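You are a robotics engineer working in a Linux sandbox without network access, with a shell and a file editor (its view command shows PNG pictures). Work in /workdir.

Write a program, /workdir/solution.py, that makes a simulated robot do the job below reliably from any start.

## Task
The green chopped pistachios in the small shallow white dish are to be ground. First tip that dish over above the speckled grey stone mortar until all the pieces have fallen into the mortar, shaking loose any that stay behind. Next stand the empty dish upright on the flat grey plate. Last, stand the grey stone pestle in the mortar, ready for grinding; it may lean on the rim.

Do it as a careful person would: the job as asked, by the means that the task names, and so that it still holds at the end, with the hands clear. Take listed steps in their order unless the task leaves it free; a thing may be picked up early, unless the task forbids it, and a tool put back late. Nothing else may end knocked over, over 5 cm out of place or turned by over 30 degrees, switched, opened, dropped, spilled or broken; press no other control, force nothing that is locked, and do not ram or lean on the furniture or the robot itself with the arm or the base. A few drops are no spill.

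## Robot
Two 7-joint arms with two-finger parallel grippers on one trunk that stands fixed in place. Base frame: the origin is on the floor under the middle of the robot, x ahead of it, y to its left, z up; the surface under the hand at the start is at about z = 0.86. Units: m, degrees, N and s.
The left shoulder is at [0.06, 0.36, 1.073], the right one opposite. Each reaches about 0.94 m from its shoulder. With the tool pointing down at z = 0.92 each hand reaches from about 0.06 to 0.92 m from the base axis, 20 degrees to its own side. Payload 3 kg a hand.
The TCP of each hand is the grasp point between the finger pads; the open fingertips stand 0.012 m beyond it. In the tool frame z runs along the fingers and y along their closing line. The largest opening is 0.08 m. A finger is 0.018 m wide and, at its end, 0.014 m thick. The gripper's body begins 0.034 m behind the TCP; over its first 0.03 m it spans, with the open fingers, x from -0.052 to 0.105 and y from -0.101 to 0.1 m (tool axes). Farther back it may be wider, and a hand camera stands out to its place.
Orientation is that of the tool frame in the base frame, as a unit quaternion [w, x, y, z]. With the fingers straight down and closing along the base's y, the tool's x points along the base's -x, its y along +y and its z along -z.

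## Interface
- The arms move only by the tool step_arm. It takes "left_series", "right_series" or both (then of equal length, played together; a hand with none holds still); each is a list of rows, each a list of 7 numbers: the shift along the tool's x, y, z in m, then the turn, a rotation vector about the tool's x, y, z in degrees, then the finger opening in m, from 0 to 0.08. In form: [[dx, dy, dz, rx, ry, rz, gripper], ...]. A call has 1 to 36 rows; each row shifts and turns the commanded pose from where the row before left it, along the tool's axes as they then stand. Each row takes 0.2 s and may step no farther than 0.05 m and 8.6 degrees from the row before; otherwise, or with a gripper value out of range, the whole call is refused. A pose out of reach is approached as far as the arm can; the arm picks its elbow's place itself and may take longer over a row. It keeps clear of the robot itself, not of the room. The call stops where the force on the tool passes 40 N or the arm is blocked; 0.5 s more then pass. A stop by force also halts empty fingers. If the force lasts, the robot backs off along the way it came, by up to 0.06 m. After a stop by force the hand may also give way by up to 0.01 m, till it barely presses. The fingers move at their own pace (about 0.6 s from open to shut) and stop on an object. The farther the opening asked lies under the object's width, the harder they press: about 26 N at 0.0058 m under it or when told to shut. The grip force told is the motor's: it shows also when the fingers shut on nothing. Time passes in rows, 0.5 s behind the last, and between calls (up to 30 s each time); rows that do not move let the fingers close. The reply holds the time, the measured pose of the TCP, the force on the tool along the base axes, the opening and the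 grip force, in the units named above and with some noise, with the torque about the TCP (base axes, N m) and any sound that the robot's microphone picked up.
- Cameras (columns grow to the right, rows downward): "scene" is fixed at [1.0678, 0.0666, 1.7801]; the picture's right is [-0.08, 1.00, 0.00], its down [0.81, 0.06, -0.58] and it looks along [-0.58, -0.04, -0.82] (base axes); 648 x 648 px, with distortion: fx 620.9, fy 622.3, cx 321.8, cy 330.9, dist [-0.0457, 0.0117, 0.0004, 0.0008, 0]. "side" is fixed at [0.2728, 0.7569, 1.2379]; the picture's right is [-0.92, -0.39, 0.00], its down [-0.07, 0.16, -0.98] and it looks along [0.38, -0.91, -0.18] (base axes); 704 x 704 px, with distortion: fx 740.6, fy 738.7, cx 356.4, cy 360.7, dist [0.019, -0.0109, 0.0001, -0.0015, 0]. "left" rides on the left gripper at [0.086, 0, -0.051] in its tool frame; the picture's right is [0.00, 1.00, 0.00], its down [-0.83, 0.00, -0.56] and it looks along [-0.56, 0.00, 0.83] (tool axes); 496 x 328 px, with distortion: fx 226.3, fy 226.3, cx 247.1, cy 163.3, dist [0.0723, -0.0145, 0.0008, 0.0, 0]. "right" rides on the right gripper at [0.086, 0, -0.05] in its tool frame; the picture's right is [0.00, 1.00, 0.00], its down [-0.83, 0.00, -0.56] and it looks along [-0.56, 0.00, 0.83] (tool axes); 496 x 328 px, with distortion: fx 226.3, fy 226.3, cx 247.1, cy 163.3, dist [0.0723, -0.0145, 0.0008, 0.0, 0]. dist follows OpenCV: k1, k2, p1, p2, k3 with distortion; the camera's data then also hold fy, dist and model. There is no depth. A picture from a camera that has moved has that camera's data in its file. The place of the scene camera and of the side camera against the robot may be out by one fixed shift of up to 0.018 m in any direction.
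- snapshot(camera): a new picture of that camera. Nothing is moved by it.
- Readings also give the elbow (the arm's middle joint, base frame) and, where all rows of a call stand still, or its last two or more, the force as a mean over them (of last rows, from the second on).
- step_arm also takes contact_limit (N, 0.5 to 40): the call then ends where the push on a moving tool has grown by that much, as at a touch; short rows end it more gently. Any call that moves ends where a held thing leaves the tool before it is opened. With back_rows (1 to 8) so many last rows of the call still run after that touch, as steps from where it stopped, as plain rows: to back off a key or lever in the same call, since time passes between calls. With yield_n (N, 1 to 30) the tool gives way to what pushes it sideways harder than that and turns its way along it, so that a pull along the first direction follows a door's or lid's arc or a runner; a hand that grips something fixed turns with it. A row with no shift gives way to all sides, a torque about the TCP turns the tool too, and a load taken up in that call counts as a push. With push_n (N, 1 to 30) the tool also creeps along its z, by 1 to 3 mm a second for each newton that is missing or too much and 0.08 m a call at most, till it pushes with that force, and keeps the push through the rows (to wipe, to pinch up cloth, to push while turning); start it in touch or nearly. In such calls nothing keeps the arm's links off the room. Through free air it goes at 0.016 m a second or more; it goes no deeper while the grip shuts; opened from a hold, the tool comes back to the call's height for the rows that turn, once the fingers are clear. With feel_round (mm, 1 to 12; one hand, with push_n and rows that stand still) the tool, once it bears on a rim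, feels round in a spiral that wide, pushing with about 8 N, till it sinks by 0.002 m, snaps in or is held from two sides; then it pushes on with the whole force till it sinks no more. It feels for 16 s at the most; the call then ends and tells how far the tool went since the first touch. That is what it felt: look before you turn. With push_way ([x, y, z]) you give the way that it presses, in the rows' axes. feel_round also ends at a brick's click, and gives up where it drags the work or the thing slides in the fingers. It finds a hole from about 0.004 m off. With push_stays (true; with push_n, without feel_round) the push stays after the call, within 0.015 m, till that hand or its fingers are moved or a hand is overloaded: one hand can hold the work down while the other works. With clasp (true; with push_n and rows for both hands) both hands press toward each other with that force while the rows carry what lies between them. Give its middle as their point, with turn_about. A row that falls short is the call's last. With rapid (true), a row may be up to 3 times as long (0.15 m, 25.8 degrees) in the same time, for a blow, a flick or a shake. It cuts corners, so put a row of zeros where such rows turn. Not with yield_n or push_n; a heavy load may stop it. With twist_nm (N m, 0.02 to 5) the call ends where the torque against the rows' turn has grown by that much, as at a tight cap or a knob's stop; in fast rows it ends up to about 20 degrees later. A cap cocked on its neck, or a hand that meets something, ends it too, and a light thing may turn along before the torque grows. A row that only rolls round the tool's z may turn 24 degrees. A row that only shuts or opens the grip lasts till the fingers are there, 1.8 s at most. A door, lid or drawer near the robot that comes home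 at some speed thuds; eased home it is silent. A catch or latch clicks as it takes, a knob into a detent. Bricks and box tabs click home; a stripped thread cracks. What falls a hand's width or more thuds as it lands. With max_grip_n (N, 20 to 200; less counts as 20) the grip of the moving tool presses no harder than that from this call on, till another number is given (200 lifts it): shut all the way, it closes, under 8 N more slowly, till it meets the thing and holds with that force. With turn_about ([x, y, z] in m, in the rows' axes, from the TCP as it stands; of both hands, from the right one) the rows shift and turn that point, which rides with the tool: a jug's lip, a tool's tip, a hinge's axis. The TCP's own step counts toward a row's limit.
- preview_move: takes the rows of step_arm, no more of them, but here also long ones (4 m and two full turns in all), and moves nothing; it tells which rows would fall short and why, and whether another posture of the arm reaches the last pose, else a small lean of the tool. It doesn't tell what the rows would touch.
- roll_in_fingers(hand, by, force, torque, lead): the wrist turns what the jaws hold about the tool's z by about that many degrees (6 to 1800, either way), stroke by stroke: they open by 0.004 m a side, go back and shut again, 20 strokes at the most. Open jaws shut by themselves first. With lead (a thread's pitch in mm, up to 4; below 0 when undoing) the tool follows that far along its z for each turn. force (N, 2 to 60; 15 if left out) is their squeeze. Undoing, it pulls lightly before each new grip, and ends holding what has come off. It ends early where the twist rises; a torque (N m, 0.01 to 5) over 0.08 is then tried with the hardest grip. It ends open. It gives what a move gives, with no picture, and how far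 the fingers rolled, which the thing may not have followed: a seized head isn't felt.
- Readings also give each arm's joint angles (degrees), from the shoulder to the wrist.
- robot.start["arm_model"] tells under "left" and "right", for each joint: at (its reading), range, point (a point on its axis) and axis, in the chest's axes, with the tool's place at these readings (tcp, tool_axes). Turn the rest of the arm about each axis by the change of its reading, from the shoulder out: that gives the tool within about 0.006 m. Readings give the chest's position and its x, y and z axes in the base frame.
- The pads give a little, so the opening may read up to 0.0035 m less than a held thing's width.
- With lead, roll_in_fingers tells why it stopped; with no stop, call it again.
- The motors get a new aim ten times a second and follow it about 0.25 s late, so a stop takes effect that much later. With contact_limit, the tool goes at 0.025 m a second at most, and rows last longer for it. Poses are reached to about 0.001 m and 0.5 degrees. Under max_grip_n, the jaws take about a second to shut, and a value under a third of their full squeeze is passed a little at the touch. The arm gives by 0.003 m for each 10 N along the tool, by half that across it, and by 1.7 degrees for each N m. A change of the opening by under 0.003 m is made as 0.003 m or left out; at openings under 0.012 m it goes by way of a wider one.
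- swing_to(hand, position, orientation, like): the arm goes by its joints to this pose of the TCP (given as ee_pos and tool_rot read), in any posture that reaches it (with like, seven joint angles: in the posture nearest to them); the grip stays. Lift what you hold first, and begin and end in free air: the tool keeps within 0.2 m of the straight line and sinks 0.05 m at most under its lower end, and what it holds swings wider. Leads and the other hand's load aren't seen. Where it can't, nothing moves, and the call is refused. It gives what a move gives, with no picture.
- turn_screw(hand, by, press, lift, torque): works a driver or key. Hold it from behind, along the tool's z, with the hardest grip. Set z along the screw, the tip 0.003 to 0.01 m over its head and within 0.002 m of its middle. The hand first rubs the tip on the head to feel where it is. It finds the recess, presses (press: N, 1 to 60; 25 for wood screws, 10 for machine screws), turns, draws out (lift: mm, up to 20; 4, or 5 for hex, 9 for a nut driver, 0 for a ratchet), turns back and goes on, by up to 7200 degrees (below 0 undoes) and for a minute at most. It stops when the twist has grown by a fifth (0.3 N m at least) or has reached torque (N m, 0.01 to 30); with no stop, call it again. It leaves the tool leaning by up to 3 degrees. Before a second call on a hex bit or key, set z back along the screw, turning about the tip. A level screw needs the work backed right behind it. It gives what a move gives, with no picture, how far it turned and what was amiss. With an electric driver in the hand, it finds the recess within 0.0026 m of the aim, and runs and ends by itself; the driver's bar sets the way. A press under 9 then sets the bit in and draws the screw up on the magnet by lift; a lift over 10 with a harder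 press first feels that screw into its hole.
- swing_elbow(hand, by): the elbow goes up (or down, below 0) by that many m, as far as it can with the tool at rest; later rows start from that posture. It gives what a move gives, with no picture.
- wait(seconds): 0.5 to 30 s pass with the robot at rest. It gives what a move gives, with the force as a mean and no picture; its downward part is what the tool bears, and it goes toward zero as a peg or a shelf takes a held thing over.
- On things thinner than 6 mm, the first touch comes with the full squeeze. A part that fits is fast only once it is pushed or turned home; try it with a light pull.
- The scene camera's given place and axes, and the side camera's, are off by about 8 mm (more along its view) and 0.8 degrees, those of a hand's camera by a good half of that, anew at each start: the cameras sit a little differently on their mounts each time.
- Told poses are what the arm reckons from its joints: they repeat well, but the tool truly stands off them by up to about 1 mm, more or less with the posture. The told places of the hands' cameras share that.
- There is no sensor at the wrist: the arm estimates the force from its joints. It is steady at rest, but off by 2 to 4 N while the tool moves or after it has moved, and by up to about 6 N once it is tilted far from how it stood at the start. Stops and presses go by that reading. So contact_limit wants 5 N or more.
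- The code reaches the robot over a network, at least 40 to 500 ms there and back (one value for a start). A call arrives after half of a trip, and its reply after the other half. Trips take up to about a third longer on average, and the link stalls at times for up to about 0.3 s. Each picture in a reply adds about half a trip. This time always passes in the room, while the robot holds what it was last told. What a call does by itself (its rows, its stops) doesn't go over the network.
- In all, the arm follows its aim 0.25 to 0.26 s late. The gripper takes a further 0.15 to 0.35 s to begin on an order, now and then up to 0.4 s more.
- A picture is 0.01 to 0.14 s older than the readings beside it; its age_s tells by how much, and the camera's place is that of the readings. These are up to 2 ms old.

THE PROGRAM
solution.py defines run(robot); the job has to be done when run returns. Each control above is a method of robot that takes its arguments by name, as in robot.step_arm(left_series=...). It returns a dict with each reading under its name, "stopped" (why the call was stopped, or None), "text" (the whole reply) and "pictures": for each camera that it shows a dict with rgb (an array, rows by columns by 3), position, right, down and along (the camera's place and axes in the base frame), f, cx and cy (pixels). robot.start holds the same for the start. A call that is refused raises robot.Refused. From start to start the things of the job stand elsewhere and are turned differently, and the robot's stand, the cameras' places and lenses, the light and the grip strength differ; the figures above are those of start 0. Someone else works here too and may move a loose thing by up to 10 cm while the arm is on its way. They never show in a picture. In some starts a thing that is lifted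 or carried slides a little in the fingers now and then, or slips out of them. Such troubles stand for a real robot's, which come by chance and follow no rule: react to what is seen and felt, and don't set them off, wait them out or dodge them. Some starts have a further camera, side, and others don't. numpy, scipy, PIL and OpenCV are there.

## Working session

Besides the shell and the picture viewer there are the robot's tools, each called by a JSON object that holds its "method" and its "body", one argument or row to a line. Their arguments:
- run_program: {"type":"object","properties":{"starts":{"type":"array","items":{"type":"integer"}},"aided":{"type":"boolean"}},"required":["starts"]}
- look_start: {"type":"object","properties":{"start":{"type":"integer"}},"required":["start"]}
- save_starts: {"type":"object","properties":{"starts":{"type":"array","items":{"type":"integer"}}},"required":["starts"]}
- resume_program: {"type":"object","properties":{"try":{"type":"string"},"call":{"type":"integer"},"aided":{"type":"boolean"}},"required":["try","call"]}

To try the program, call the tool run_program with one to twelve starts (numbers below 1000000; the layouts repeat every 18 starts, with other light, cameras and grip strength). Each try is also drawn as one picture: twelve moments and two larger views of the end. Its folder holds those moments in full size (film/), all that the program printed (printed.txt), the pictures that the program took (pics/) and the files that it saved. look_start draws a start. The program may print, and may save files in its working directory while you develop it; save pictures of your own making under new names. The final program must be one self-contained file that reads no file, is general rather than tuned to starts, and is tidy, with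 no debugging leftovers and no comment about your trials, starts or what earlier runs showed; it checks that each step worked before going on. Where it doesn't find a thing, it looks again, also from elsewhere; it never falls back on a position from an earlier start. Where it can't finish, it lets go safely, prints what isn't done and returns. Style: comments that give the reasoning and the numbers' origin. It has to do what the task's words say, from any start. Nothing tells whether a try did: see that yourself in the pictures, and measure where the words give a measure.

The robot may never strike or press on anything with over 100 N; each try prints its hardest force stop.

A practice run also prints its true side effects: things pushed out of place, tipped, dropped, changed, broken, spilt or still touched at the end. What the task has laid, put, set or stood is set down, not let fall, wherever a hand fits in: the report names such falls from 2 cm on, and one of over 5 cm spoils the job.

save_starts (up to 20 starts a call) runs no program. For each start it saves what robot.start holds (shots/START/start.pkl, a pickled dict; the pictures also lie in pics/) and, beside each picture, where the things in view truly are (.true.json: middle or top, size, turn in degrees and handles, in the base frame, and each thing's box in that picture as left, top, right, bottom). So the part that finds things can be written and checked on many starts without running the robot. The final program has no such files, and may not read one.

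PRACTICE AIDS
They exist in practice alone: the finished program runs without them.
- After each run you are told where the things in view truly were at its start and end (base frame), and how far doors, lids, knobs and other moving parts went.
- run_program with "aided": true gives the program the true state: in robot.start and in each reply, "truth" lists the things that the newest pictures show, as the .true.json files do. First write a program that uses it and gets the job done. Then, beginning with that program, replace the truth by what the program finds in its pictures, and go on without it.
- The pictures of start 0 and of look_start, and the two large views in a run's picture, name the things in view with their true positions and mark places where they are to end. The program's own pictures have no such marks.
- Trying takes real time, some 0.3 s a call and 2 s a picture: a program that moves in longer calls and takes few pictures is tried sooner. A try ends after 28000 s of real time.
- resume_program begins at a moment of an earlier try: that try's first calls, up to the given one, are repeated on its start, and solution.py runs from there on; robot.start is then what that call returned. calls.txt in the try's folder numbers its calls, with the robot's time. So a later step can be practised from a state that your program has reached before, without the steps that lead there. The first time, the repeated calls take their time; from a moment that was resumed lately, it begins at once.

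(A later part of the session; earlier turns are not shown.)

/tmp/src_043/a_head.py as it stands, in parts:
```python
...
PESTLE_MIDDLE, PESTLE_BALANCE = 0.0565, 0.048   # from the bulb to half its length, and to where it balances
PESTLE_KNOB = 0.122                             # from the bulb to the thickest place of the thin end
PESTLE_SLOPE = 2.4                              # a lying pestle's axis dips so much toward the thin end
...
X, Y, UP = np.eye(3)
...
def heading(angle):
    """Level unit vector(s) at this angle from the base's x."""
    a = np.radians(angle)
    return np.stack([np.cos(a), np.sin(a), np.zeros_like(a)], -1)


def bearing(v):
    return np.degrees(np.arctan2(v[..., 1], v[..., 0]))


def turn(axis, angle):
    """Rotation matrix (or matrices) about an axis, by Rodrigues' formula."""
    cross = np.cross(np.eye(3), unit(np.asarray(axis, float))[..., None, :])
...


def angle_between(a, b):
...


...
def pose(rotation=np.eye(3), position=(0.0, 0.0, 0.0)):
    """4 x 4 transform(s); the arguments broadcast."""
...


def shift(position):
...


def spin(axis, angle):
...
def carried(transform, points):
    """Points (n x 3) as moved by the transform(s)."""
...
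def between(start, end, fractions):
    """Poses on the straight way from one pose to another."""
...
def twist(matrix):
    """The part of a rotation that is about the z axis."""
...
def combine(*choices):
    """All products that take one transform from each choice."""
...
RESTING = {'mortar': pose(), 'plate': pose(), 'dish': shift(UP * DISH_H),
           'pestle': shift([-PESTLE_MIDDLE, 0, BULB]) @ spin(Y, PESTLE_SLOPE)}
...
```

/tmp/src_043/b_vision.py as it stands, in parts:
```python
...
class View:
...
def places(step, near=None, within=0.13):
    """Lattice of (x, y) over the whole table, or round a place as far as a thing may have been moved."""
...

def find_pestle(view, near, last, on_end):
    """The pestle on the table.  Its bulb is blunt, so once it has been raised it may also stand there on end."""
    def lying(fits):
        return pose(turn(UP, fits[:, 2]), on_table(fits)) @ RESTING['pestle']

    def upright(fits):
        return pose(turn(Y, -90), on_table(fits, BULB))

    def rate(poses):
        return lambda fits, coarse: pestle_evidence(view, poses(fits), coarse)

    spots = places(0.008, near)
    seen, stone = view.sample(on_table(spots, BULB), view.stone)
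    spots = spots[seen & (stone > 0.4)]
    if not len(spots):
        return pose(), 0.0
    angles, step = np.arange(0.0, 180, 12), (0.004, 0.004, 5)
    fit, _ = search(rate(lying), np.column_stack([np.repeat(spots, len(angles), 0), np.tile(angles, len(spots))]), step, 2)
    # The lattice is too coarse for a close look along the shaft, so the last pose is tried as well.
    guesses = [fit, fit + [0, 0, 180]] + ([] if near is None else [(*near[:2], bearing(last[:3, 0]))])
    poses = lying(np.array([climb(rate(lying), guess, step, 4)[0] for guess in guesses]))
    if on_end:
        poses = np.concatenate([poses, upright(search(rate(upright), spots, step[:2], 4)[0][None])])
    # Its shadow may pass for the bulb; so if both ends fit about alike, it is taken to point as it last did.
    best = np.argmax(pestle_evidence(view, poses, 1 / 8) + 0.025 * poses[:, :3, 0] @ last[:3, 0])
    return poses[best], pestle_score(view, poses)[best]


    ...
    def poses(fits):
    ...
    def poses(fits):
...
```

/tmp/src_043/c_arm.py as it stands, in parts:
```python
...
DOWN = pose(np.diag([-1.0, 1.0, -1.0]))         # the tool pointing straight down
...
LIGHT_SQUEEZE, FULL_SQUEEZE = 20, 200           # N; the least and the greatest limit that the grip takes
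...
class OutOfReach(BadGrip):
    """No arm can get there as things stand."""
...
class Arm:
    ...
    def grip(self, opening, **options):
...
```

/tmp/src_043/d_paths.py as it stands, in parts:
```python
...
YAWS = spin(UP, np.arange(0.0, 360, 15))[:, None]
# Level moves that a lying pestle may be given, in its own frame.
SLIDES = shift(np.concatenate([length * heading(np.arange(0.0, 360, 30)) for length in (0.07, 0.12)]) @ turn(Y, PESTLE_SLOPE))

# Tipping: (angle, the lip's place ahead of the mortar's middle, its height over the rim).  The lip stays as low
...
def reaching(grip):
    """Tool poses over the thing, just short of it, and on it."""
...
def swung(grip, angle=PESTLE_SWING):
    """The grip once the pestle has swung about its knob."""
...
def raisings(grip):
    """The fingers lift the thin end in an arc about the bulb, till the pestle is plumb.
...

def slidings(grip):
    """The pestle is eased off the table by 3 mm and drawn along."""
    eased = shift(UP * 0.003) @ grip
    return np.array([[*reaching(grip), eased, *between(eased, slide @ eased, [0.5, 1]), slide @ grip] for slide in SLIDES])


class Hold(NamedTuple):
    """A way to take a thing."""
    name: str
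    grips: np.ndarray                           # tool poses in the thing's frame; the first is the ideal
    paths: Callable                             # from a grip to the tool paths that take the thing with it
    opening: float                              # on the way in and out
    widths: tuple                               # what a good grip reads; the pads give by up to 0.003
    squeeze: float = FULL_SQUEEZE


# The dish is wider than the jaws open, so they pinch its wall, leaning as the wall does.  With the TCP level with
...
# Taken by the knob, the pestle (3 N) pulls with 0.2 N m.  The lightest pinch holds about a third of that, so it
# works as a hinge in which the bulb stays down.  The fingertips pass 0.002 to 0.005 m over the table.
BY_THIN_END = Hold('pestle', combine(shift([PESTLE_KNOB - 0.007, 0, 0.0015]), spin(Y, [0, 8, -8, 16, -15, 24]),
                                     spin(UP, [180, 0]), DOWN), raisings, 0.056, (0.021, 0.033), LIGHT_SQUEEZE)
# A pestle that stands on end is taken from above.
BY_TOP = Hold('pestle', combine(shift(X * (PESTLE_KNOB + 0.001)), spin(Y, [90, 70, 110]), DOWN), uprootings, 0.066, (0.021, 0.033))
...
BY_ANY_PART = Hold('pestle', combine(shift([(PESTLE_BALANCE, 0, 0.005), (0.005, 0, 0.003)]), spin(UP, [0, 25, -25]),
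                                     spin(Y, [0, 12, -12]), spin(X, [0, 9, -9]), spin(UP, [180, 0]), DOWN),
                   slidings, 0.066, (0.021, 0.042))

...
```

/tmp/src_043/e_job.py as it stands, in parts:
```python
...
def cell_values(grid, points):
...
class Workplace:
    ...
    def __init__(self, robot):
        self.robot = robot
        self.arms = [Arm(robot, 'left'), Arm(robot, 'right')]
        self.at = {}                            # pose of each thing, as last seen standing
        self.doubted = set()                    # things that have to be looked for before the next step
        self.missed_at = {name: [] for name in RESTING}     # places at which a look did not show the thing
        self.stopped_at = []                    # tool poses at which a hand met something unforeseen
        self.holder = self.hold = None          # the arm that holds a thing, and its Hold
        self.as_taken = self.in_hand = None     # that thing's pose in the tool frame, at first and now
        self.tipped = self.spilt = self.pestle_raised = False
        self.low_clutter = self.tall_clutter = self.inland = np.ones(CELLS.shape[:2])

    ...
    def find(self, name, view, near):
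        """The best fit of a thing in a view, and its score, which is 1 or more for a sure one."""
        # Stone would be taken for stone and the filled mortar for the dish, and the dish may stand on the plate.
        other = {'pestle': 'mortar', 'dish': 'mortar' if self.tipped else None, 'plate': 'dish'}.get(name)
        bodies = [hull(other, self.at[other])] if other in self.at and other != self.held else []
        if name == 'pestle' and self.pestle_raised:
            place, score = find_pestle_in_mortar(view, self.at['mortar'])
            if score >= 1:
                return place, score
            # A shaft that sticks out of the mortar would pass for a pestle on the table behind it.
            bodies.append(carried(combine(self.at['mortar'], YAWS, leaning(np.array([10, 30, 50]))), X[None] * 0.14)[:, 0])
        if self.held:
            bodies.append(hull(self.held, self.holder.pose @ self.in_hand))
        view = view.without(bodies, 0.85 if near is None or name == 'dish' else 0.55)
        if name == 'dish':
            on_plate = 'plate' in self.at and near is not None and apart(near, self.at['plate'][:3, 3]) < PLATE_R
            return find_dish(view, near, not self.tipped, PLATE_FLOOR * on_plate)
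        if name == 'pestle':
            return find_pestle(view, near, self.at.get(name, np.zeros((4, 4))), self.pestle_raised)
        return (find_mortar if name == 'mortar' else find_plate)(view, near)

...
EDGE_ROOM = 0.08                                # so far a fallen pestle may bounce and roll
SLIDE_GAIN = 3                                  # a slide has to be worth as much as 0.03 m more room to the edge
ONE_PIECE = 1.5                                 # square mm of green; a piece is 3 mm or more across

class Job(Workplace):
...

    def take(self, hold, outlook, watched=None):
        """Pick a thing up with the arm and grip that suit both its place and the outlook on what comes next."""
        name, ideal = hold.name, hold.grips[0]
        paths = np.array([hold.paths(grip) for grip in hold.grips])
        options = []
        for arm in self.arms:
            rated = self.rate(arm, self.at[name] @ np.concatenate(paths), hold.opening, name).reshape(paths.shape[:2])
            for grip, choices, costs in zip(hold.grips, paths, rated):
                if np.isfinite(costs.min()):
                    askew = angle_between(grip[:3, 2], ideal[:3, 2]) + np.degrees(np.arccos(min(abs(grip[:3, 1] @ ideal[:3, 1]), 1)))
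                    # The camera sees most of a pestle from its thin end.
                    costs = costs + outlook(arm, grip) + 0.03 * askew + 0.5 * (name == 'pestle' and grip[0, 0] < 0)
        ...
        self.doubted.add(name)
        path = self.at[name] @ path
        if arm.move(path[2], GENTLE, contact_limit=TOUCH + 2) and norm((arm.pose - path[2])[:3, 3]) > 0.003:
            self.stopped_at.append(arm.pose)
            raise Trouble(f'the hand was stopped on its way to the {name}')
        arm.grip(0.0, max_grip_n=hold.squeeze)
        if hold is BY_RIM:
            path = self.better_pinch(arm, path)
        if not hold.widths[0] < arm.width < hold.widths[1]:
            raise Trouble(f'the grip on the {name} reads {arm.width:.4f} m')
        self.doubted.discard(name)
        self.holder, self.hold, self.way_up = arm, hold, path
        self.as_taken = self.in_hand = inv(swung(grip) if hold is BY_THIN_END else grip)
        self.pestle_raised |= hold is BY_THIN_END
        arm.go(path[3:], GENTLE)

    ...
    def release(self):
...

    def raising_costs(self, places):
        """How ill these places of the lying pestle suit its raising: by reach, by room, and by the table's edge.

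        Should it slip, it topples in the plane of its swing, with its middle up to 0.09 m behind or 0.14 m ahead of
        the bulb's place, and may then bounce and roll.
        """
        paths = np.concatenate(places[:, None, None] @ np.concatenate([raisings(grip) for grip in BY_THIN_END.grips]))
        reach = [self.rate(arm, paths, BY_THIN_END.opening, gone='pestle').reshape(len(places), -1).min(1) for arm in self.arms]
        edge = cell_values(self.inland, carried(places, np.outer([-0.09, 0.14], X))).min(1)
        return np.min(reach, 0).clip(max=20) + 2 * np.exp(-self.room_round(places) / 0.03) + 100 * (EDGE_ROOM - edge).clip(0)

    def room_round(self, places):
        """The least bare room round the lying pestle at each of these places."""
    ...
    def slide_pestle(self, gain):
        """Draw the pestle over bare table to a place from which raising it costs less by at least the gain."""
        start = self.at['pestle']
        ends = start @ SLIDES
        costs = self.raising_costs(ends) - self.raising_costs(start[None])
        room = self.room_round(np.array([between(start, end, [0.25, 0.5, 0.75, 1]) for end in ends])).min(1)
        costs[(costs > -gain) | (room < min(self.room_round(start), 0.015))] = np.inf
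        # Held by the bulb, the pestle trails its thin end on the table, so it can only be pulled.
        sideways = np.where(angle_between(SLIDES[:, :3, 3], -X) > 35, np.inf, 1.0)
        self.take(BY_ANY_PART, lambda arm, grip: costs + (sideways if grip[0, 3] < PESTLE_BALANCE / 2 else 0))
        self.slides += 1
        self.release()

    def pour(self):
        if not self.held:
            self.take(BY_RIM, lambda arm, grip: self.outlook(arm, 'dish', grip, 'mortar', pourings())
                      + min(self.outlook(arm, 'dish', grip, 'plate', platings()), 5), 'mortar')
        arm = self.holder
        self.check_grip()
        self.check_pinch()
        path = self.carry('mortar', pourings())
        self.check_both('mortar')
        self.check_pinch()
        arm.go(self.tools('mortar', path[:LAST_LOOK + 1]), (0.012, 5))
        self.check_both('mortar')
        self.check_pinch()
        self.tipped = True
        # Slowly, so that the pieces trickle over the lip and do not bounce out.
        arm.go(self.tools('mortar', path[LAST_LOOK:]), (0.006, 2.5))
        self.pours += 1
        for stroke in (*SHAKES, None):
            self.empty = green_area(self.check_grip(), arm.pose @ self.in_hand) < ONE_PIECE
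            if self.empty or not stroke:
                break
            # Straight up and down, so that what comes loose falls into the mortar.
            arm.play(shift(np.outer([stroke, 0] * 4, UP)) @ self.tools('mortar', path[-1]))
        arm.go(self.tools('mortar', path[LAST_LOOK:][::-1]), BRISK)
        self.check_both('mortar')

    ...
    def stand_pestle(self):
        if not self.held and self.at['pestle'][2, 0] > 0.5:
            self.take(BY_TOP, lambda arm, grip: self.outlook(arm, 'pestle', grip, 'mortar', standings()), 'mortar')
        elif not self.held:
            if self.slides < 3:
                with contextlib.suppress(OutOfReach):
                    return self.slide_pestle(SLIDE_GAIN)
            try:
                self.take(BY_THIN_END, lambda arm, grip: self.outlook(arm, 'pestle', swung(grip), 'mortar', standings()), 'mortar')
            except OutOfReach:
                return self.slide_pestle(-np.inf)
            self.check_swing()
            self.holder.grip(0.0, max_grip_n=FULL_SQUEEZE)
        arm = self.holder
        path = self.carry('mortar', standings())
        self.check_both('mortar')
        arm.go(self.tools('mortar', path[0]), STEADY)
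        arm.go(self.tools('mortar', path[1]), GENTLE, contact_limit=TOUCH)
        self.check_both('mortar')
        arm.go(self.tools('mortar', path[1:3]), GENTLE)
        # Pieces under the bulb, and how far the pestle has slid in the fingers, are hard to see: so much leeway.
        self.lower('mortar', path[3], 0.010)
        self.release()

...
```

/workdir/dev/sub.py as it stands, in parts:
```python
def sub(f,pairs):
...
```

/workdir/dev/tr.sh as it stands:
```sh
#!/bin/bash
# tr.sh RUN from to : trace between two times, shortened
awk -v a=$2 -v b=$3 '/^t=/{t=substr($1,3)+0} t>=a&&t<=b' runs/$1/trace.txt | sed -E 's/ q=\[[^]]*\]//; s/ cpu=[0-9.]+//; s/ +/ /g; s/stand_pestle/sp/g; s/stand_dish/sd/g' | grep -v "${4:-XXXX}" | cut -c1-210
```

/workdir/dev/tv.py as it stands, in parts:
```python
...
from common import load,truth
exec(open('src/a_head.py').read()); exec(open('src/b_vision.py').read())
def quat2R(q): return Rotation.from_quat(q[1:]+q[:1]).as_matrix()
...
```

```bash
cd /workdir; export OMP_NUM_THREADS=1; cat > /tmp/p1.py <<'E'
exec(open('dev/sub.py').read())
sub('src/d_paths.py',[
("""# Level moves that a lying pestle may be given, in its own frame.
SLIDES = shift(np.concatenate([length * heading(np.arange(0.0, 360, 30)) for length in (0.07, 0.12)]) @ turn(Y, PESTLE_SLOPE))
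""","""# Level moves that a lying pestle may be given, in its own frame: a shift, and a turn about where it balances.
LEVEL = shift(X * PESTLE_BALANCE) @ spin(Y, -PESTLE_SLOPE)
SLIDES = combine(LEVEL, shift([0 * X, *[length * way for length in (0.06, 0.12) for way in heading(np.arange(0.0, 360, 30))]]),
                 spin(UP, [0, 35, -35, 70, -70]), inv(LEVEL))[1:]
"""),
('''def slidings(grip):
    """The pestle is eased off the table by 3 mm and drawn along."""
    eased = shift(UP * 0.003) @ grip
    return np.array([[*reaching(grip), eased, *between(eased, slide @ eased, [0.5, 1]), slide @ grip] for slide in SLIDES])
''','''def squared(grip):
    """The grip once jaws that stood askew to the lying pestle have shut, and turned it."""
    return pose(turn(UP, 90 - bearing(grip[:3, 1]) % 180) @ grip[:3, :3], grip[:3, 3])


def slidings(grip, slides):
    """The pestle is eased off the table by 3 mm and drawn along."""
    ease = shift(UP * 0.003)
    return np.array([[*reaching(grip), *ease @ between(grip, end, [0, 0.5, 1]), end] for end in slides @ squared(grip)])
'''),
("""    squeeze: float = FULL_SQUEEZE
""","""    squeeze: float = FULL_SQUEEZE
    settled: Callable = np.asarray              # from a grip to what it has become when the thing is carried
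"""),
("""# works as a hinge in which the bulb stays down.  The fingertips pass 0.002 to 0.005 m over the table.
BY_THIN_END = Hold('pestle', combine(shift([PESTLE_KNOB - 0.007, 0, 0.0015]), spin(Y, [0, 8, -8, 16, -15, 24]),
                                     spin(UP, [180, 0]), DOWN), raisings, 0.056, (0.021, 0.033), LIGHT_SQUEEZE)
""","""# works as a hinge in which the bulb stays down.  The fingertips pass 0.002 to 0.005 m over the table.  A hand that
# leans toward the bulb has to have its camera on the other side.
BY_THIN_END = Hold('pestle', combine(shift([PESTLE_KNOB - 0.007, 0, 0.0015]),
                                     [*combine(spin(Y, [0, 8, 16, 24]), spin(UP, [180, 0])), *spin(Y, [-8, -15]) @ spin(UP, 180)],
                                     DOWN), raisings, 0.056, (0.021, 0.033), LIGHT_SQUEEZE, swung)
"""),
("slidings, 0.066, (0.021, 0.042))","slidings, 0.066, (0.021, 0.042), settled=squared)"),
])
sub('src/b_vision.py',[
("def find_pestle(view, near, last, on_end):","def find_pestle(view, near, last, trust, on_end):"),
("+ 0.025 * poses[:, :3, 0] @ last[:3, 0])","+ trust * poses[:, :3, 0] @ last[:3, 0])"),
])
sub('src/e_job.py',[
("        self.tipped = self.spilt = self.pestle_raised = False\n","        self.tipped = self.spilt = self.pestle_raised = self.bulb_felt = False\n"),
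("""            return find_pestle(view, near, self.at.get(name, np.zeros((4, 4))), self.pestle_raised)
""","""            # A good fit scores about 1; touch tells the two ends apart more surely than sight does.
            return find_pestle(view, near, self.at.get(name, np.zeros((4, 4))), 0.2 if self.bulb_felt else 0.025, self.pestle_raised)
"""),
("def take(self, hold, outlook, watched=None):","def take(self, hold, outlook, watched=None, **details):"),
("[hold.paths(grip) for grip","[hold.paths(grip, **details) for grip"),
("""        if not hold.widths[0] < arm.width < hold.widths[1]:
""","""        self.bulb_felt = hold is BY_THIN_END and arm.width > hold.widths[1]
        if self.bulb_felt:
            self.at[name] = self.at[name] @ inv(RESTING[name]) @ spin(UP, 180) @ RESTING[name]
        if not hold.widths[0] < arm.width < hold.widths[1]:
"""),
("inv(swung(grip) if hold is BY_THIN_END else grip)","inv(hold.settled(grip))"),
('''    def raising_costs(self, places):
        """How ill these places of the lying pestle suit its raising: by reach, by room, and by the table's edge.

        Should it slip, it topples in the plane of its swing, with its middle up to 0.09 m behind or 0.14 m ahead of
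        the bulb's place, and may then bounce and roll.
        """
        paths = np.concatenate(places[:, None, None] @ np.concatenate([raisings(grip) for grip in BY_THIN_END.grips]))
        reach = [self.rate(arm, paths, BY_THIN_END.opening, gone='pestle').reshape(len(places), -1).min(1) for arm in self.arms]
        edge = cell_values(self.inland, carried(places, np.outer([-0.09, 0.14], X))).min(1)
        return np.min(reach, 0).clip(max=20) + 2 * np.exp(-self.room_round(places) / 0.03) + 100 * (EDGE_ROOM - edge).clip(0)
''','''    def raising_costs(self, places, limit=np.inf):
        """How ill these places of the lying pestle suit its raising: by the table's edge, by room, and by reach.

        Should it slip, it topples in the plane of its swing, with its middle up to 0.09 m behind or 0.14 m ahead of
        the bulb's place, and may then bounce and roll.  Reach is not worked out where the rest is over the limit.
        """
        edge = cell_values(self.inland, carried(places, np.outer([-0.09, 0.14], X))).min(1)
        costs = 100 * (EDGE_ROOM - edge).clip(0) + 2 * np.exp(-self.room_round(places) / 0.03)
        paths = np.concatenate([raisings(grip) for grip in BY_THIN_END.grips])
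        for index in np.flatnonzero(costs < limit):
            costs[index] += min(NO_REACH, *[self.rate(arm, places[index] @ paths, BY_THIN_END.opening, gone='pestle').min() for arm in self.arms])
        return costs
'''),
('''        start = self.at['pestle']
        ends = start @ SLIDES
        costs = self.raising_costs(ends) - self.raising_costs(start[None])
        room = self.room_round(np.array([between(start, end, [0.25, 0.5, 0.75, 1]) for end in ends])).min(1)
        costs[(costs > -gain) | (room < min(self.room_round(start), 0.015))] = np.inf
        # Held by the bulb, the pestle trails its thin end on the table, so it can only be pulled.
        sideways = np.where(angle_between(SLIDES[:, :3, 3], -X) > 35, np.inf, 1.0)
        self.take(BY_ANY_PART, lambda arm, grip: costs + (sideways if grip[0, 3] < PESTLE_BALANCE / 2 else 0))
        self.slides += 1
''','''        start = self.at['pestle']
        ways = start @ np.array([between(LEVEL, slide @ LEVEL, [0.25, 0.5, 0.75, 1]) for slide in SLIDES]) @ inv(LEVEL)
        slides = SLIDES[self.room_round(ways).min(1) >= min(self.room_round(start) - 0.002, 0.015)]
        limit = self.raising_costs(start[None])[0] - gain
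        costs = self.raising_costs(start @ slides, limit)
        slides, costs = slides[costs < limit], costs[costs < limit]
        if not len(slides):
            raise OutOfReach('there is no better place for the pestle')
        # Held by the bulb, the pestle trails its thin end on the table, so it can only be pulled.
        pulls = (angle_between(slides[:, :3, 3], -X) < 35) & (np.abs(twist(slides)) < 1)
        best = pulls | (costs <= np.sort(costs)[:20].max())
        slides, costs, pulls = slides[best], costs[best], pulls[best]
        self.take(BY_ANY_PART, lambda arm, grip: costs + np.where(pulls, 1, np.inf) if grip[0, 3] < PESTLE_BALANCE / 2 else costs, slides=slides)
        self.slides += 1
'''),
("""                return self.slide_pestle(-np.inf)
""","""                return self.slide_pestle(-np.inf)
            self.slides = 0
"""),
("ONE_PIECE = 1.5 ","NO_REACH = 20                                   # and so a place out of reach is as bad as one 0.2 m nearer to it\nONE_PIECE = 1.5 "),
])
E
python3 /tmp/p1.py; ./build.sh truth; (python3 dev/fake.py q 0 1 2 3 4 5 6 7 8 > /tmp/f1.txt 2>&1 & python3 dev/fake.py q 9 10 11 12 13 14 15 16 17 > /tmp/f2.txt 2>&1; wait); cat /tmp/f1.txt /tmp/f2.txt | grep -v "^pestle lean\|job is done" | cut -c1-260
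```

```text
1691 solution.py
t=114.8 == 0 cpu 7.5 sim 115 ['slide gain 3: cost 4.6 -> 0.3 edge 0.175 -> 0.103', 'no slide: cost 0.3 edge 0.103']
t=88.8 == 1 cpu 3.1 sim 89 ['no slide: cost 0.3 edge 0.143']
t=106.1 == 2 cpu 6.9 sim 106 ['slide gain 3: cost 31.6 -> 0.9 edge -0.033 -> 0.087', 'no slide: cost 0.9 edge 0.087']
t=103.5 == 3 cpu 3.8 sim 104 ['no slide: cost 3.3 edge 0.055']
t=104.3 == 4 cpu 7.6 sim 104 ['slide gain 3: cost 24.0 -> 0.8 edge 0.041 -> 0.080', 'no slide: cost 0.8 edge 0.080']
t=99.2 == 5 cpu 3.2 sim 99 ['no slide: cost 3.0 edge 0.211']
t=112.6 == 6 cpu 8.2 sim 113 ['slide gain 3: cost 20.1 -> 0.3 edge 0.130 -> 0.131', 'no slide: cost 0.3 edge 0.131']
t=104.9 == 7 cpu 6.8 sim 105 ['slide gain 3: cost 27.8 -> 2.1 edge 0.017 -> 0.070', 'no slide: cost 2.0 edge 0.070']
t=114.3 == 8 cpu 5.8 sim 114 ['slide gain 3: cost 3.8 -> 0.4 edge 0.049 -> 0.081', 'no slide: cost 0.4 edge 0.081']
t=109.2 == 9 cpu 5.6 sim 109 ['slide gain 3: cost 16.5 -> 0.4 edge -0.059 -> 0.087', 'no slide: cost 0.4 edge 0.087']
t=106.1 == 10 cpu 6.6 sim 106 ['slide gain 3: cost 21.4 -> 0.9 edge 0.222 -> 0.192', 'no slide: cost 0.9 edge 0.192']
t=110.4 == 11 cpu 8.0 sim 110 ['slide gain 3: cost 20.2 -> 0.6 edge 0.090 -> 0.106', 'no slide: cost 0.6 edge 0.105']
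t=114.1 == 12 cpu 5.4 sim 114 ['slide gain 3: cost 7.2 -> 0.6 edge 0.052 -> 0.082', 'no slide: cost 0.6 edge 0.082']
t=104.4 == 13 cpu 5.7 sim 104 ['slide gain 3: cost 15.4 -> 1.7 edge -0.056 -> 0.068', 'no slide: cost 1.7 edge 0.068']
t=94.2 == 14 cpu 3.2 sim 94 ['no slide: cost 0.8 edge 0.114']
t=125.8 == 15 cpu 5.9 sim 126 ['slide gain 3: cost 16.4 -> 0.7 edge -0.065 -> 0.077', 'no slide: cost 0.6 edge 0.077']
t=112.2 == 16 cpu 6.7 sim 112 ['slide gain 3: cost 29.2 -> 2.9 edge -0.007 -> 0.067', 'no slide: cost 2.9 edge 0.066']
t=112.1 == 17 cpu 7.6 sim 112 ['slide gain 3: cost 21.4 -> 0.4 edge 0.067 -> 0.110', 'no slide: cost 0.4 edge 0.110']
```

```bash
cd /workdir; export OMP_NUM_THREADS=1; cat > /tmp/p2.py <<'E'
exec(open('dev/sub.py').read())
s=open('src/e_job.py').read()
a=s.index("        slides, costs = slides[costs < limit], costs[costs < limit]"); b=s.index("    def pour(self):")
s=s[:a]+'''        # Held by the bulb, the pestle trails its thin end on the table, so it can only be pulled.
        pulling = np.where((angle_between(slides[:, :3, 3], -X) < 35) & (np.abs(twist(slides)) < 1), 1, np.inf)
        order = np.argsort(costs)[:np.sum(costs < limit)]
        for first in range(0, len(order), 20):
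            some = order[first:first + 20]
            with contextlib.suppress(OutOfReach):
                self.take(BY_ANY_PART, lambda arm, grip: costs[some] + (pulling[some] if grip[0, 3] < PESTLE_BALANCE / 2 else 0), slides=slides[some])
                self.slides += 1
                return self.release()
        raise OutOfReach('the pestle cannot be brought to a better place')

'''+s[b:]
open('src/e_job.py','w').write(s)
E
python3 /tmp/p2.py; ./build.sh truth; (python3 dev/fake.py q 0 1 2 3 4 5 6 7 8 > /tmp/f1.txt 2>&1 & python3 dev/fake.py q 9 10 11 12 13 14 15 16 17 > /tmp/f2.txt 2>&1; wait); cat /tmp/f1.txt /tmp/f2.txt | grep -v "^pestle lean\|job is done" | cut -c1-160; ./build.sh log
```

```text
1691 solution.py
t=114.8 == 0 cpu 7.7 sim 115 ['slide gain 3: cost 4.6 -> 0.3 edge 0.175 -> 0.103', 'no slide: cost 0.3 edge 0.103']
t=88.8 == 1 cpu 3.3 sim 89 ['no slide: cost 0.3 edge 0.143']
t=106.1 == 2 cpu 7.2 sim 106 ['slide gain 3: cost 31.6 -> 0.9 edge -0.033 -> 0.087', 'no slide: cost 0.9 edge 0.087']
t=103.5 == 3 cpu 4.1 sim 104 ['no slide: cost 3.3 edge 0.055']
t=104.3 == 4 cpu 8.3 sim 104 ['slide gain 3: cost 24.0 -> 0.8 edge 0.041 -> 0.080', 'no slide: cost 0.8 edge 0.080']
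t=99.2 == 5 cpu 3.4 sim 99 ['no slide: cost 3.0 edge 0.211']
t=112.6 == 6 cpu 8.7 sim 113 ['slide gain 3: cost 20.1 -> 0.3 edge 0.130 -> 0.131', 'no slide: cost 0.3 edge 0.131']
t=104.9 == 7 cpu 7.4 sim 105 ['slide gain 3: cost 27.8 -> 2.1 edge 0.017 -> 0.070', 'no slide: cost 2.0 edge 0.070']
t=114.3 == 8 cpu 6.0 sim 114 ['slide gain 3: cost 3.8 -> 0.4 edge 0.049 -> 0.081', 'no slide: cost 0.4 edge 0.081']
t=109.2 == 9 cpu 6.0 sim 109 ['slide gain 3: cost 16.5 -> 0.4 edge -0.059 -> 0.087', 'no slide: cost 0.4 edge 0.087']
t=106.1 == 10 cpu 6.9 sim 106 ['slide gain 3: cost 21.4 -> 0.9 edge 0.222 -> 0.192', 'no slide: cost 0.9 edge 0.192']
t=110.4 == 11 cpu 8.4 sim 110 ['slide gain 3: cost 20.2 -> 0.6 edge 0.090 -> 0.106', 'no slide: cost 0.6 edge 0.105']
t=114.1 == 12 cpu 6.1 sim 114 ['slide gain 3: cost 7.2 -> 0.6 edge 0.052 -> 0.082', 'no slide: cost 0.6 edge 0.082']
t=104.4 == 13 cpu 6.5 sim 104 ['slide gain 3: cost 15.4 -> 1.7 edge -0.056 -> 0.068', 'no slide: cost 1.7 edge 0.068']
t=94.2 == 14 cpu 3.4 sim 94 ['no slide: cost 0.8 edge 0.114']
t=125.8 == 15 cpu 6.5 sim 126 ['slide gain 3: cost 16.4 -> 0.7 edge -0.065 -> 0.077', 'no slide: cost 0.6 edge 0.077']
t=112.2 == 16 cpu 7.4 sim 112 ['slide gain 3: cost 29.2 -> 2.9 edge -0.007 -> 0.067', 'no slide: cost 2.9 edge 0.066']
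t=112.1 == 17 cpu 7.6 sim 112 ['slide gain 3: cost 21.4 -> 0.4 edge 0.067 -> 0.110', 'no slide: cost 0.4 edge 0.110']
1691 solution.py
```

{"method": "run_program", "body": {
  "starts": [83,2,4,7,9,10,12,13,15,16],
  "aided": true
}}

```text
start 83: the program ran to its end; ended at 219 s after 154 calls; force stops 0; side effects: something was spilt; picture: runs/044_start83/film.png
truly, at the start (base frame, m): dish of chopped pistachios middle [0.861, 0.221, 0.875], turned -135.0 degrees; mortar middle [0.686, 0.021, 0.905], turned 170.0 degrees; side plate middle [0.611, -0.3, 0.87], turned 88.0 degrees; pestle middle [0.692, 0.172, 0.879], turned 168.0 degrees; mortar top [0.686, 0.021, 0.884], turned 170.0 degrees; pinch bowl middle [0.863, -0.161, 0.881], turned -90.0 degrees
truly, at the end (base frame, m): dish of chopped pistachios middle [0.61, -0.299, 0.881], turned -174.0 degrees; mortar middle [0.686, 0.021, 0.905], turned 170.0 degrees; side plate middle [0.611, -0.3, 0.87], turned 88.0 degrees; pestle middle [0.704, 0.057, 0.955], turned -116.0 degrees; mortar top [0.686, 0.021, 0.884], turned 170.0 degrees; pinch bowl middle [0.863, -0.161, 0.881], turned -90.0 degrees
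truly, parts that move: kitchen scale tare button slides from 0 (shut) to 2 (open) mm: -0 at the start, -0 to -0 on the way, -0 at the end
t=20.8 the dish has shifted in the fingers.
t=108.1 the pestle is no longer where it was.
t=141.7 the left arm stopped: stopped in row 4 (left hand): the held thing left the tool.
t=217.8 Not done: some pistachios lie on the table.
pestle lean 24 radial 40

start 2: the program ran to its end; ended at 199 s after 122 calls; force stops 0; side effects: none; picture: runs/044_start2/film.png
truly, at the start (base frame, m): dish of chopped pistachios middle [0.871, 0.272, 0.875], turned 4.0 degrees; mortar middle [0.602, 0.093, 0.905], turned 108.0 degrees; side plate middle [0.652, -0.226, 0.87], turned -101.0 degrees; pestle middle [0.581, 0.333, 0.879], turned -28.0 degrees; mortar top [0.602, 0.093, 0.884], turned 108.0 degrees
truly, at the end (base frame, m): dish of chopped pistachios middle [0.652, -0.224, 0.881], turned -85.0 degrees; mortar middle [0.602, 0.093, 0.905], turned 108.0 degrees; side plate middle [0.652, -0.226, 0.87], turned -101.0 degrees; pestle middle [0.593, 0.054, 0.955], turned 74.0 degrees; mortar top [0.602, 0.093, 0.884], turned 108.0 degrees
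truly, parts that move: kitchen scale tare button slides from 0 (shut) to 2 (open) mm: -0 at the start, -0 to -0 on the way, -0 at the end; utensil drawer slides from 0 (shut) to 340 (open) mm: 0 at the start, 0 to 0 on the way, 0 at the end
t=88.4 the pestle is no longer where it was.
t=176.1 swing refused it found no way there; nothing moved
t=178.9 swing refused it found no way there; nothing moved
t=199.1 The job is done.
pestle lean 24 radial 40

start 4: the program ran to its end; ended at 152 s after 106 calls; force stops 0; side effects: none; picture: runs/044_start4/film.png
truly, at the start (base frame, m): dish of chopped pistachios middle [0.667, 0.215, 0.875], turned -106.0 degrees; mortar middle [0.666, -0.002, 0.905], turned -156.0 degrees; side plate middle [0.569, -0.244, 0.87], turned 74.0 degrees; pestle middle [0.834, 0.261, 0.879], turned 39.0 degrees; mortar top [0.666, -0.002, 0.884], turned -156.0 degrees; mixing bowl middle [0.9, -0.3, 0.919], turned -90.0 degrees
truly, at the end (base frame, m): dish of chopped pistachios middle [0.567, -0.242, 0.881], turned -80.0 degrees; mortar middle [0.666, -0.002, 0.905], turned -156.0 degrees; side plate middle [0.569, -0.244, 0.87], turned 74.0 degrees; pestle middle [0.681, 0.031, 0.956], turned -114.0 degrees; mortar top [0.666, -0.002, 0.884], turned -156.0 degrees; mixing bowl middle [0.9, -0.3, 0.919], turned -90.0 degrees
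truly, parts that move: kitchen scale tare button slides from 0 (shut) to 2 (open) mm: -0 at the start, -0 to -0 on the way, -0 at the end
t=67.7 the pestle is no longer where it was.
t=150.5 The job is done.
pestle lean 22 radial 36

start 7: the program ran to its end; ended at 159 s after 115 calls; force stops 0; side effects: none; picture: runs/044_start7/film.png
truly, at the start (base frame, m): dish of chopped pistachios middle [0.764, 0.158, 0.875], turned 7.0 degrees; mortar middle [0.6, 0.083, 0.905], turned 178.0 degrees; side plate middle [0.593, -0.269, 0.87], turned 72.0 degrees; pestle middle [0.859, 0.324, 0.879], turned 24.0 degrees; mortar top [0.6, 0.083, 0.884], turned 178.0 degrees
truly, at the end (base frame, m): dish of chopped pistachios middle [0.592, -0.268, 0.881], turned 23.0 degrees; mortar middle [0.6, 0.083, 0.905], turned 178.0 degrees; side plate middle [0.593, -0.269, 0.87], turned 72.0 degrees; pestle middle [0.635, 0.102, 0.954], turned -150.0 degrees; mortar top [0.6, 0.083, 0.884], turned 178.0 degrees
truly, parts that move: kitchen scale tare button slides from 0 (shut) to 2 (open) mm: -0 at the start, -0 to -0 on the way, -0 at the end; utensil drawer slides from 0 (shut) to 340 (open) mm: 0 at the start, 0 to 0 on the way, 0 at the end
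t=107.8 the left arm stopped: stopped in row 11 (left hand): the held thing left the tool.
t=157.8 The job is done.
pestle lean 27 radial 40

start 9: the program ran to its end; ended at 134 s after 96 calls; force stops 0; side effects: none; picture: runs/044_start9/film.png
truly, at the start (base frame, m): dish of chopped pistachios middle [0.818, 0.084, 0.875], turned 0.0 degrees; mortar middle [0.536, 0.036, 0.905], turned 77.0 degrees; side plate middle [0.575, -0.351, 0.87], turned 24.0 degrees; pestle middle [0.551, 0.351, 0.879], turned 52.0 degrees; mortar top [0.536, 0.036, 0.884], turned 77.0 degrees
truly, at the end (base frame, m): dish of chopped pistachios middle [0.574, -0.348, 0.881], turned -139.0 degrees; mortar middle [0.536, 0.036, 0.905], turned 77.0 degrees; side plate middle [0.575, -0.351, 0.87], turned 24.0 degrees; pestle middle [0.574, 0.046, 0.953], turned -164.0 degrees; mortar top [0.536, 0.036, 0.884], turned 77.0 degrees
truly, parts that move: utensil drawer slides from 0 (shut) to 340 (open) mm: 0 at the start, 0 to 0 on the way, 0 at the end; kitchen scale tare button slides from 0 (shut) to 2 (open) mm: -0 at the start, -0 to -0 on the way, -0 at the end
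t=133.0 The job is done.
pestle lean 29 radial 39

start 10: the program ran to its end; ended at 133 s after 100 calls; force stops 0; side effects: none; picture: runs/044_start10/film.png
truly, at the start (base frame, m): dish of chopped pistachios middle [0.922, 0.275, 0.875], turned -134.0 degrees; mortar middle [0.543, -0.009, 0.905], turned 126.0 degrees; side plate middle [0.572, -0.285, 0.87], turned -156.0 degrees; pestle middle [0.694, 0.042, 0.879], turned 91.0 degrees; mortar top [0.543, -0.009, 0.884], turned 126.0 degrees
truly, at the end (base frame, m): dish of chopped pistachios middle [0.572, -0.281, 0.881], turned 154.0 degrees; mortar middle [0.543, -0.009, 0.905], turned 126.0 degrees; side plate middle [0.572, -0.285, 0.87], turned -156.0 degrees; pestle middle [0.544, -0.045, 0.956], turned 90.0 degrees; mortar top [0.543, -0.009, 0.884], turned 126.0 degrees
truly, parts that move: kitchen scale tare button slides from 0 (shut) to 2 (open) mm: -0 at the start, -0 to -0 on the way, -0 at the end; utensil drawer slides from 0 (shut) to 340 (open) mm: 0 at the start, 0 to 0 on the way, 0 at the end
t=132.3 The job is done.
pestle lean 22 radial 36

start 12: the program ran to its end; ended at 169 s after 116 calls; force stops 0; side effects: none; picture: runs/044_start12/film.png
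truly, at the start (base frame, m): dish of chopped pistachios middle [0.923, 0.226, 0.875], turned 108.0 degrees; mortar middle [0.762, 0.055, 0.905], turned -61.0 degrees; side plate middle [0.598, -0.368, 0.87], turned 101.0 degrees; pestle middle [0.717, 0.338, 0.879], turned -13.0 degrees
truly, at the end (base frame, m): dish of chopped pistachios middle [0.598, -0.367, 0.881], turned 82.0 degrees; mortar middle [0.762, 0.055, 0.905], turned -61.0 degrees; side plate middle [0.598, -0.368, 0.87], turned 101.0 degrees; pestle middle [0.727, 0.036, 0.955], turned 30.0 degrees
truly, parts that move: kitchen scale tare button slides from 0 (shut) to 2 (open) mm: -0 at the start, -0 to -0 on the way, -0 at the end; utensil drawer slides from 0 (shut) to 340 (open) mm: 0 at the start, 0 to 0 on the way, 0 at the end
t=76.1 the pestle is no longer where it was.
t=169.2 The job is done.
pestle lean 24 radial 40

start 13: the program ran to its end; ended at 197 s after 108 calls; force stops 0; side effects: none; picture: runs/044_start13/film.png
truly, at the start (base frame, m): dish of chopped pistachios middle [0.801, 0.288, 0.875], turned 100.0 degrees; mortar middle [0.671, 0.025, 0.905], turned -119.0 degrees; side plate middle [0.63, -0.246, 0.87], turned 18.0 degrees; pestle middle [0.603, 0.384, 0.879], turned 120.0 degrees; mortar top [0.671, 0.025, 0.884], turned -119.0 degrees
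truly, at the end (base frame, m): dish of chopped pistachios middle [0.628, -0.243, 0.881], turned 12.0 degrees; mortar middle [0.671, 0.025, 0.905], turned -119.0 degrees; side plate middle [0.63, -0.246, 0.87], turned 18.0 degrees; pestle middle [0.692, 0.058, 0.955], turned -125.0 degrees; mortar top [0.671, 0.025, 0.884], turned -119.0 degrees
truly, parts that move: utensil drawer slides from 0 (shut) to 340 (open) mm: 0 at the start, 0 to 0 on the way, 0 at the end; kitchen scale tare button slides from 0 (shut) to 2 (open) mm: -0 at the start, -0 to -0 on the way, -0 at the end
t=89.3 the pestle does not show where it was.
t=191.4 The job is done.
pestle lean 24 radial 39

start 15: the program ran to its end; ended at 159 s after 105 calls; force stops 0; side effects: none; picture: runs/044_start15/film.png
truly, at the start (base frame, m): dish of chopped pistachios middle [0.907, 0.287, 0.875], turned -47.0 degrees; mortar middle [0.787, 0.108, 0.905], turned 20.0 degrees; side plate middle [0.601, -0.173, 0.87], turned -136.0 degrees; pestle middle [0.597, 0.374, 0.879], turned 107.0 degrees; mortar top [0.787, 0.108, 0.884], turned 20.0 degrees
truly, at the end (base frame, m): dish of chopped pistachios middle [0.598, -0.176, 0.881], turned -104.0 degrees; mortar middle [0.787, 0.108, 0.905], turned 20.0 degrees; side plate middle [0.601, -0.173, 0.87], turned -136.0 degrees; pestle middle [0.749, 0.095, 0.954], turned 15.0 degrees; mortar top [0.787, 0.108, 0.884], turned 20.0 degrees
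truly, parts that move: utensil drawer slides from 0 (shut) to 340 (open) mm: 0 at the start, 0 to 0 on the way, 0 at the end; kitchen scale tare button slides from 0 (shut) to 2 (open) mm: -0 at the start, -0 to -0 on the way, -0 at the end
t=157.1 The job is done.
pestle lean 27 radial 40

start 16: the program ran to its end; ended at 212 s after 125 calls; force stops 0; side effects: none; picture: runs/044_start16/film.png
truly, at the start (base frame, m): dish of chopped pistachios middle [0.769, 0.018, 0.875], turned -91.0 degrees; mortar middle [0.608, 0.159, 0.905], turned -170.0 degrees; side plate middle [0.482, -0.375, 0.87], turned 76.0 degrees; pestle middle [0.722, 0.216, 0.879], turned 95.0 degrees; mortar top [0.608, 0.159, 0.884], turned -170.0 degrees; pinch bowl middle [0.813, -0.161, 0.881], turned -90.0 degrees; mixing bowl middle [0.85, -0.35, 0.919], turned -90.0 degrees
truly, at the end (base frame, m): dish of chopped pistachios middle [0.482, -0.375, 0.881], turned 133.0 degrees; mortar middle [0.608, 0.159, 0.905], turned -170.0 degrees; side plate middle [0.482, -0.375, 0.87], turned 76.0 degrees; pestle middle [0.643, 0.159, 0.956], turned 180.0 degrees; mortar top [0.608, 0.159, 0.884], turned -170.0 degrees; pinch bowl middle [0.813, -0.161, 0.881], turned -90.0 degrees; mixing bowl middle [0.85, -0.35, 0.919], turned -90.0 degrees
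truly, parts that move: utensil drawer slides from 0 (shut) to 340 (open) mm: 0 at the start, 0 to 0 on the way, 0 at the end; kitchen scale tare button slides from 0 (shut) to 2 (open) mm: -0 at the start, -0 to -0 on the way, -0 at the end
t=211.9 The job is done.
pestle lean 22 radial 35
```

```bash
cd /workdir; dev/tr.sh 044_start83 0 50 "find \|preview" | cut -c1-200 | head -40; for s in 83 2 4 7 9 10 12 13 15 16; do echo $s $(grep -E "^(no )?slide" runs/044_start$s/trace.txt | sed 's/slide gain 3: cost//; s/no slide: cost/|/'); done
```

```text
t=5.3 r stand_by<set_out<take<pour n=9 p=[0.5633, -0.1897, 1.1758] w=0.08 G=0.1 F=[1.5, 0.4, 1.6] 
t=9.7 l set_out<take<pour n=19 p=[0.7874, 0.254, 1.0183] w=0.08 G=0.0 F=[-0.9, -1.3, 0.0] 
t=11.1 l grip<take<pour n=1 p=[0.7873, 0.2541, 1.0191] w=0.018 G=0.0 F=[-0.8, -1.2, 0.3] 
t=12.9 l take<pour n=5 p=[0.8166, 0.2456, 0.9285] w=0.018 G=0.0 F=[-1.3, -1.3, 0.3] 
t=13.9 l take<pour n=1 p=[0.8167, 0.2457, 0.9275] w=0.018 G=0.1 F=[-1.0, -1.2, 0.6] 
t=16.1 l take<pour n=7 p=[0.8261, 0.2404, 0.8895] w=0.018 G=0.1 F=[-1.6, -1.9, -0.3] 
t=18.4 l grip<take<pour n=1 p=[0.8261, 0.2405, 0.8893] w=0.0043 G=19.0 F=[-1.5, -1.9, -0.3] 
t=20.8 l take<pour n=5 p=[0.8256, 0.2401, 0.9199] w=0.004 G=18.3 F=[-1.2, -1.5, -0.4] held err=[-1. -0.3 10.8] tilt=3 
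 held dish #4 q=1.00 err=[ 2.8 -1.2 -2. ] moved=[-0.9 0. 13.2]
Trying again: the dish has shifted in the fingers.
t=21.9 l grip<recover n=1 p=[0.8256, 0.2402, 0.9196] w=0.004 G=17.6 F=[-1.3, -1.3, -0.5] held err=[ 2.8 -1.1 -2.3] tilt=3 
t=22.7 l recover n=1 p=[0.8266, 0.2405, 0.9292] w=0.004 G=18.3 F=[-0.9, -1.6, -1.2] held err=[ 3.5 -0.9 -1.9] tilt=3 
t=24.5 l recover n=6 p=[0.8249, 0.2403, 1.0364] w=0.004 G=18.3 F=[-1.2, -1.3, -1.2] held err=[ 2.6 -1.3 -1.8] tilt=3 
t=27.2 l set_out<carry<set_down<let_go<recover n=10 p=[0.8007, 0.257, 1.0223] w=0.004 G=17.9 F=[-1.6, -1.6, -0.8] held err=[ 3.3 -0.9 -1.8] tilt=3 
 held dish #5 q=1.00 err=[ 2.6 0.4 -0.2] moved=[-1.4 0. 11.6]
t=29.3 l set_down<let_go<recover n=6 p=[0.8272, 0.2425, 0.9257] w=0.004 G=18.2 F=[-1.1, -1.1, -1.2] held err=[ 3.1 -0. -0.6] tilt=4 
 held dish #6 q=1.00 err=[ 3.6 -0.9 -2.6] moved=[-1.8 0. 14.7]
t=30.4 l set_down<let_go<recover n=1 p=[0.8256, 0.2424, 0.9288] w=0.004 G=17.8 F=[-0.1, -1.9, 0.1] held err=[ 4. -0.2 -3.6] tilt=3 
t=33.0 l lower<set_down<let_go<recover n=10 p=[0.8259, 0.2424, 0.9004] w=0.004 G=18.1 F=[-0.6, -0.6, -0.1] held err=[ 3.3 -0.3 -3.9] tilt=2 
t=34.1 l grip<release<set_down<let_go<recover n=1 p=[0.8258, 0.2424, 0.9005] w=0.018 G=0.0 F=[-0.7, -0.5, 0.5] 
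t=35.7 l release<set_down<let_go<recover n=5 p=[0.8142, 0.2505, 0.9475] w=0.018 G=0.1 F=[-0.8, -0.7, -1.0] 
t=37.1 l release<set_down<let_go<recover n=4 p=[0.8141, 0.2499, 1.0207] w=0.018 G=0.1 F=[-0.3, -0.7, -0.3] 
t=40.4 l set_out<take<pour n=10 p=[0.7863, 0.241, 1.0195] w=0.018 G=0.0 F=[0.0, -0.9, 0.4] 
t=41.2 l grip<take<pour n=1 p=[0.7863, 0.2412, 1.0191] w=0.018 G=0.0 F=[-0.1, -1.1, 0.7] 
t=43.0 l take<pour n=5 p=[0.811, 0.2345, 0.9284] w=0.018 G=0.1 F=[-1.2, -0.9, 1.3] 
t=45.4 l take<pour n=7 p=[0.8216, 0.2313, 0.8896] w=0.018 G=0.2 F=[-1.8, -0.4, 0.7] 
t=46.9 l grip<take<pour n=1 p=[0.8221, 0.2313, 0.8897] w=0.0037 G=36.4 F=[-1.5, -0.6, 0.6] 
t=47.9 l grip<better_pinch<take<pour n=1 p=[0.822, 0.2314, 0.8894] w=0.0178 G=0.1 F=[-0.6, -1.8, 1.4] 
t=49.5 l better_pinch<take<pour n=5 p=[0.8259, 0.2392, 0.8894] w=0.0178 G=0.0 F=[-1.8, -1.1, -0.7] 
83 | 2.5 edge 0.061 6.0 -> 0.6 edge 0.035 -> 0.085 | 1.5 edge 0.121
2 12.1 -> 0.9 edge 0.011 -> 0.096 | 0.9 edge 0.098
4 24.3 -> 1.1 edge 0.043 -> 0.098 | 0.9 edge 0.087
7 26.9 -> 1.8 edge 0.024 -> 0.072 | 2.2 edge 0.069 | 2.5 edge 0.065
9 16.7 -> 0.4 edge -0.060 -> 0.084 | 0.4 edge 0.080
10 21.4 -> 0.9 edge 0.221 -> 0.192 | 0.9 edge 0.191
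12 6.9 -> 0.4 edge 0.039 -> 0.085 | 0.4 edge 0.084
13 16.6 -> 2.2 edge -0.061 -> 0.091 | 2.1 edge 0.092
15 16.1 -> 0.7 edge -0.062 -> 0.077 | 1.4 edge 0.070
16 29.3 -> 9.4 edge -0.007 -> 0.021 9.7 -> 2.3 edge 0.017 -> 0.067 | 2.4 edge 0.066
```

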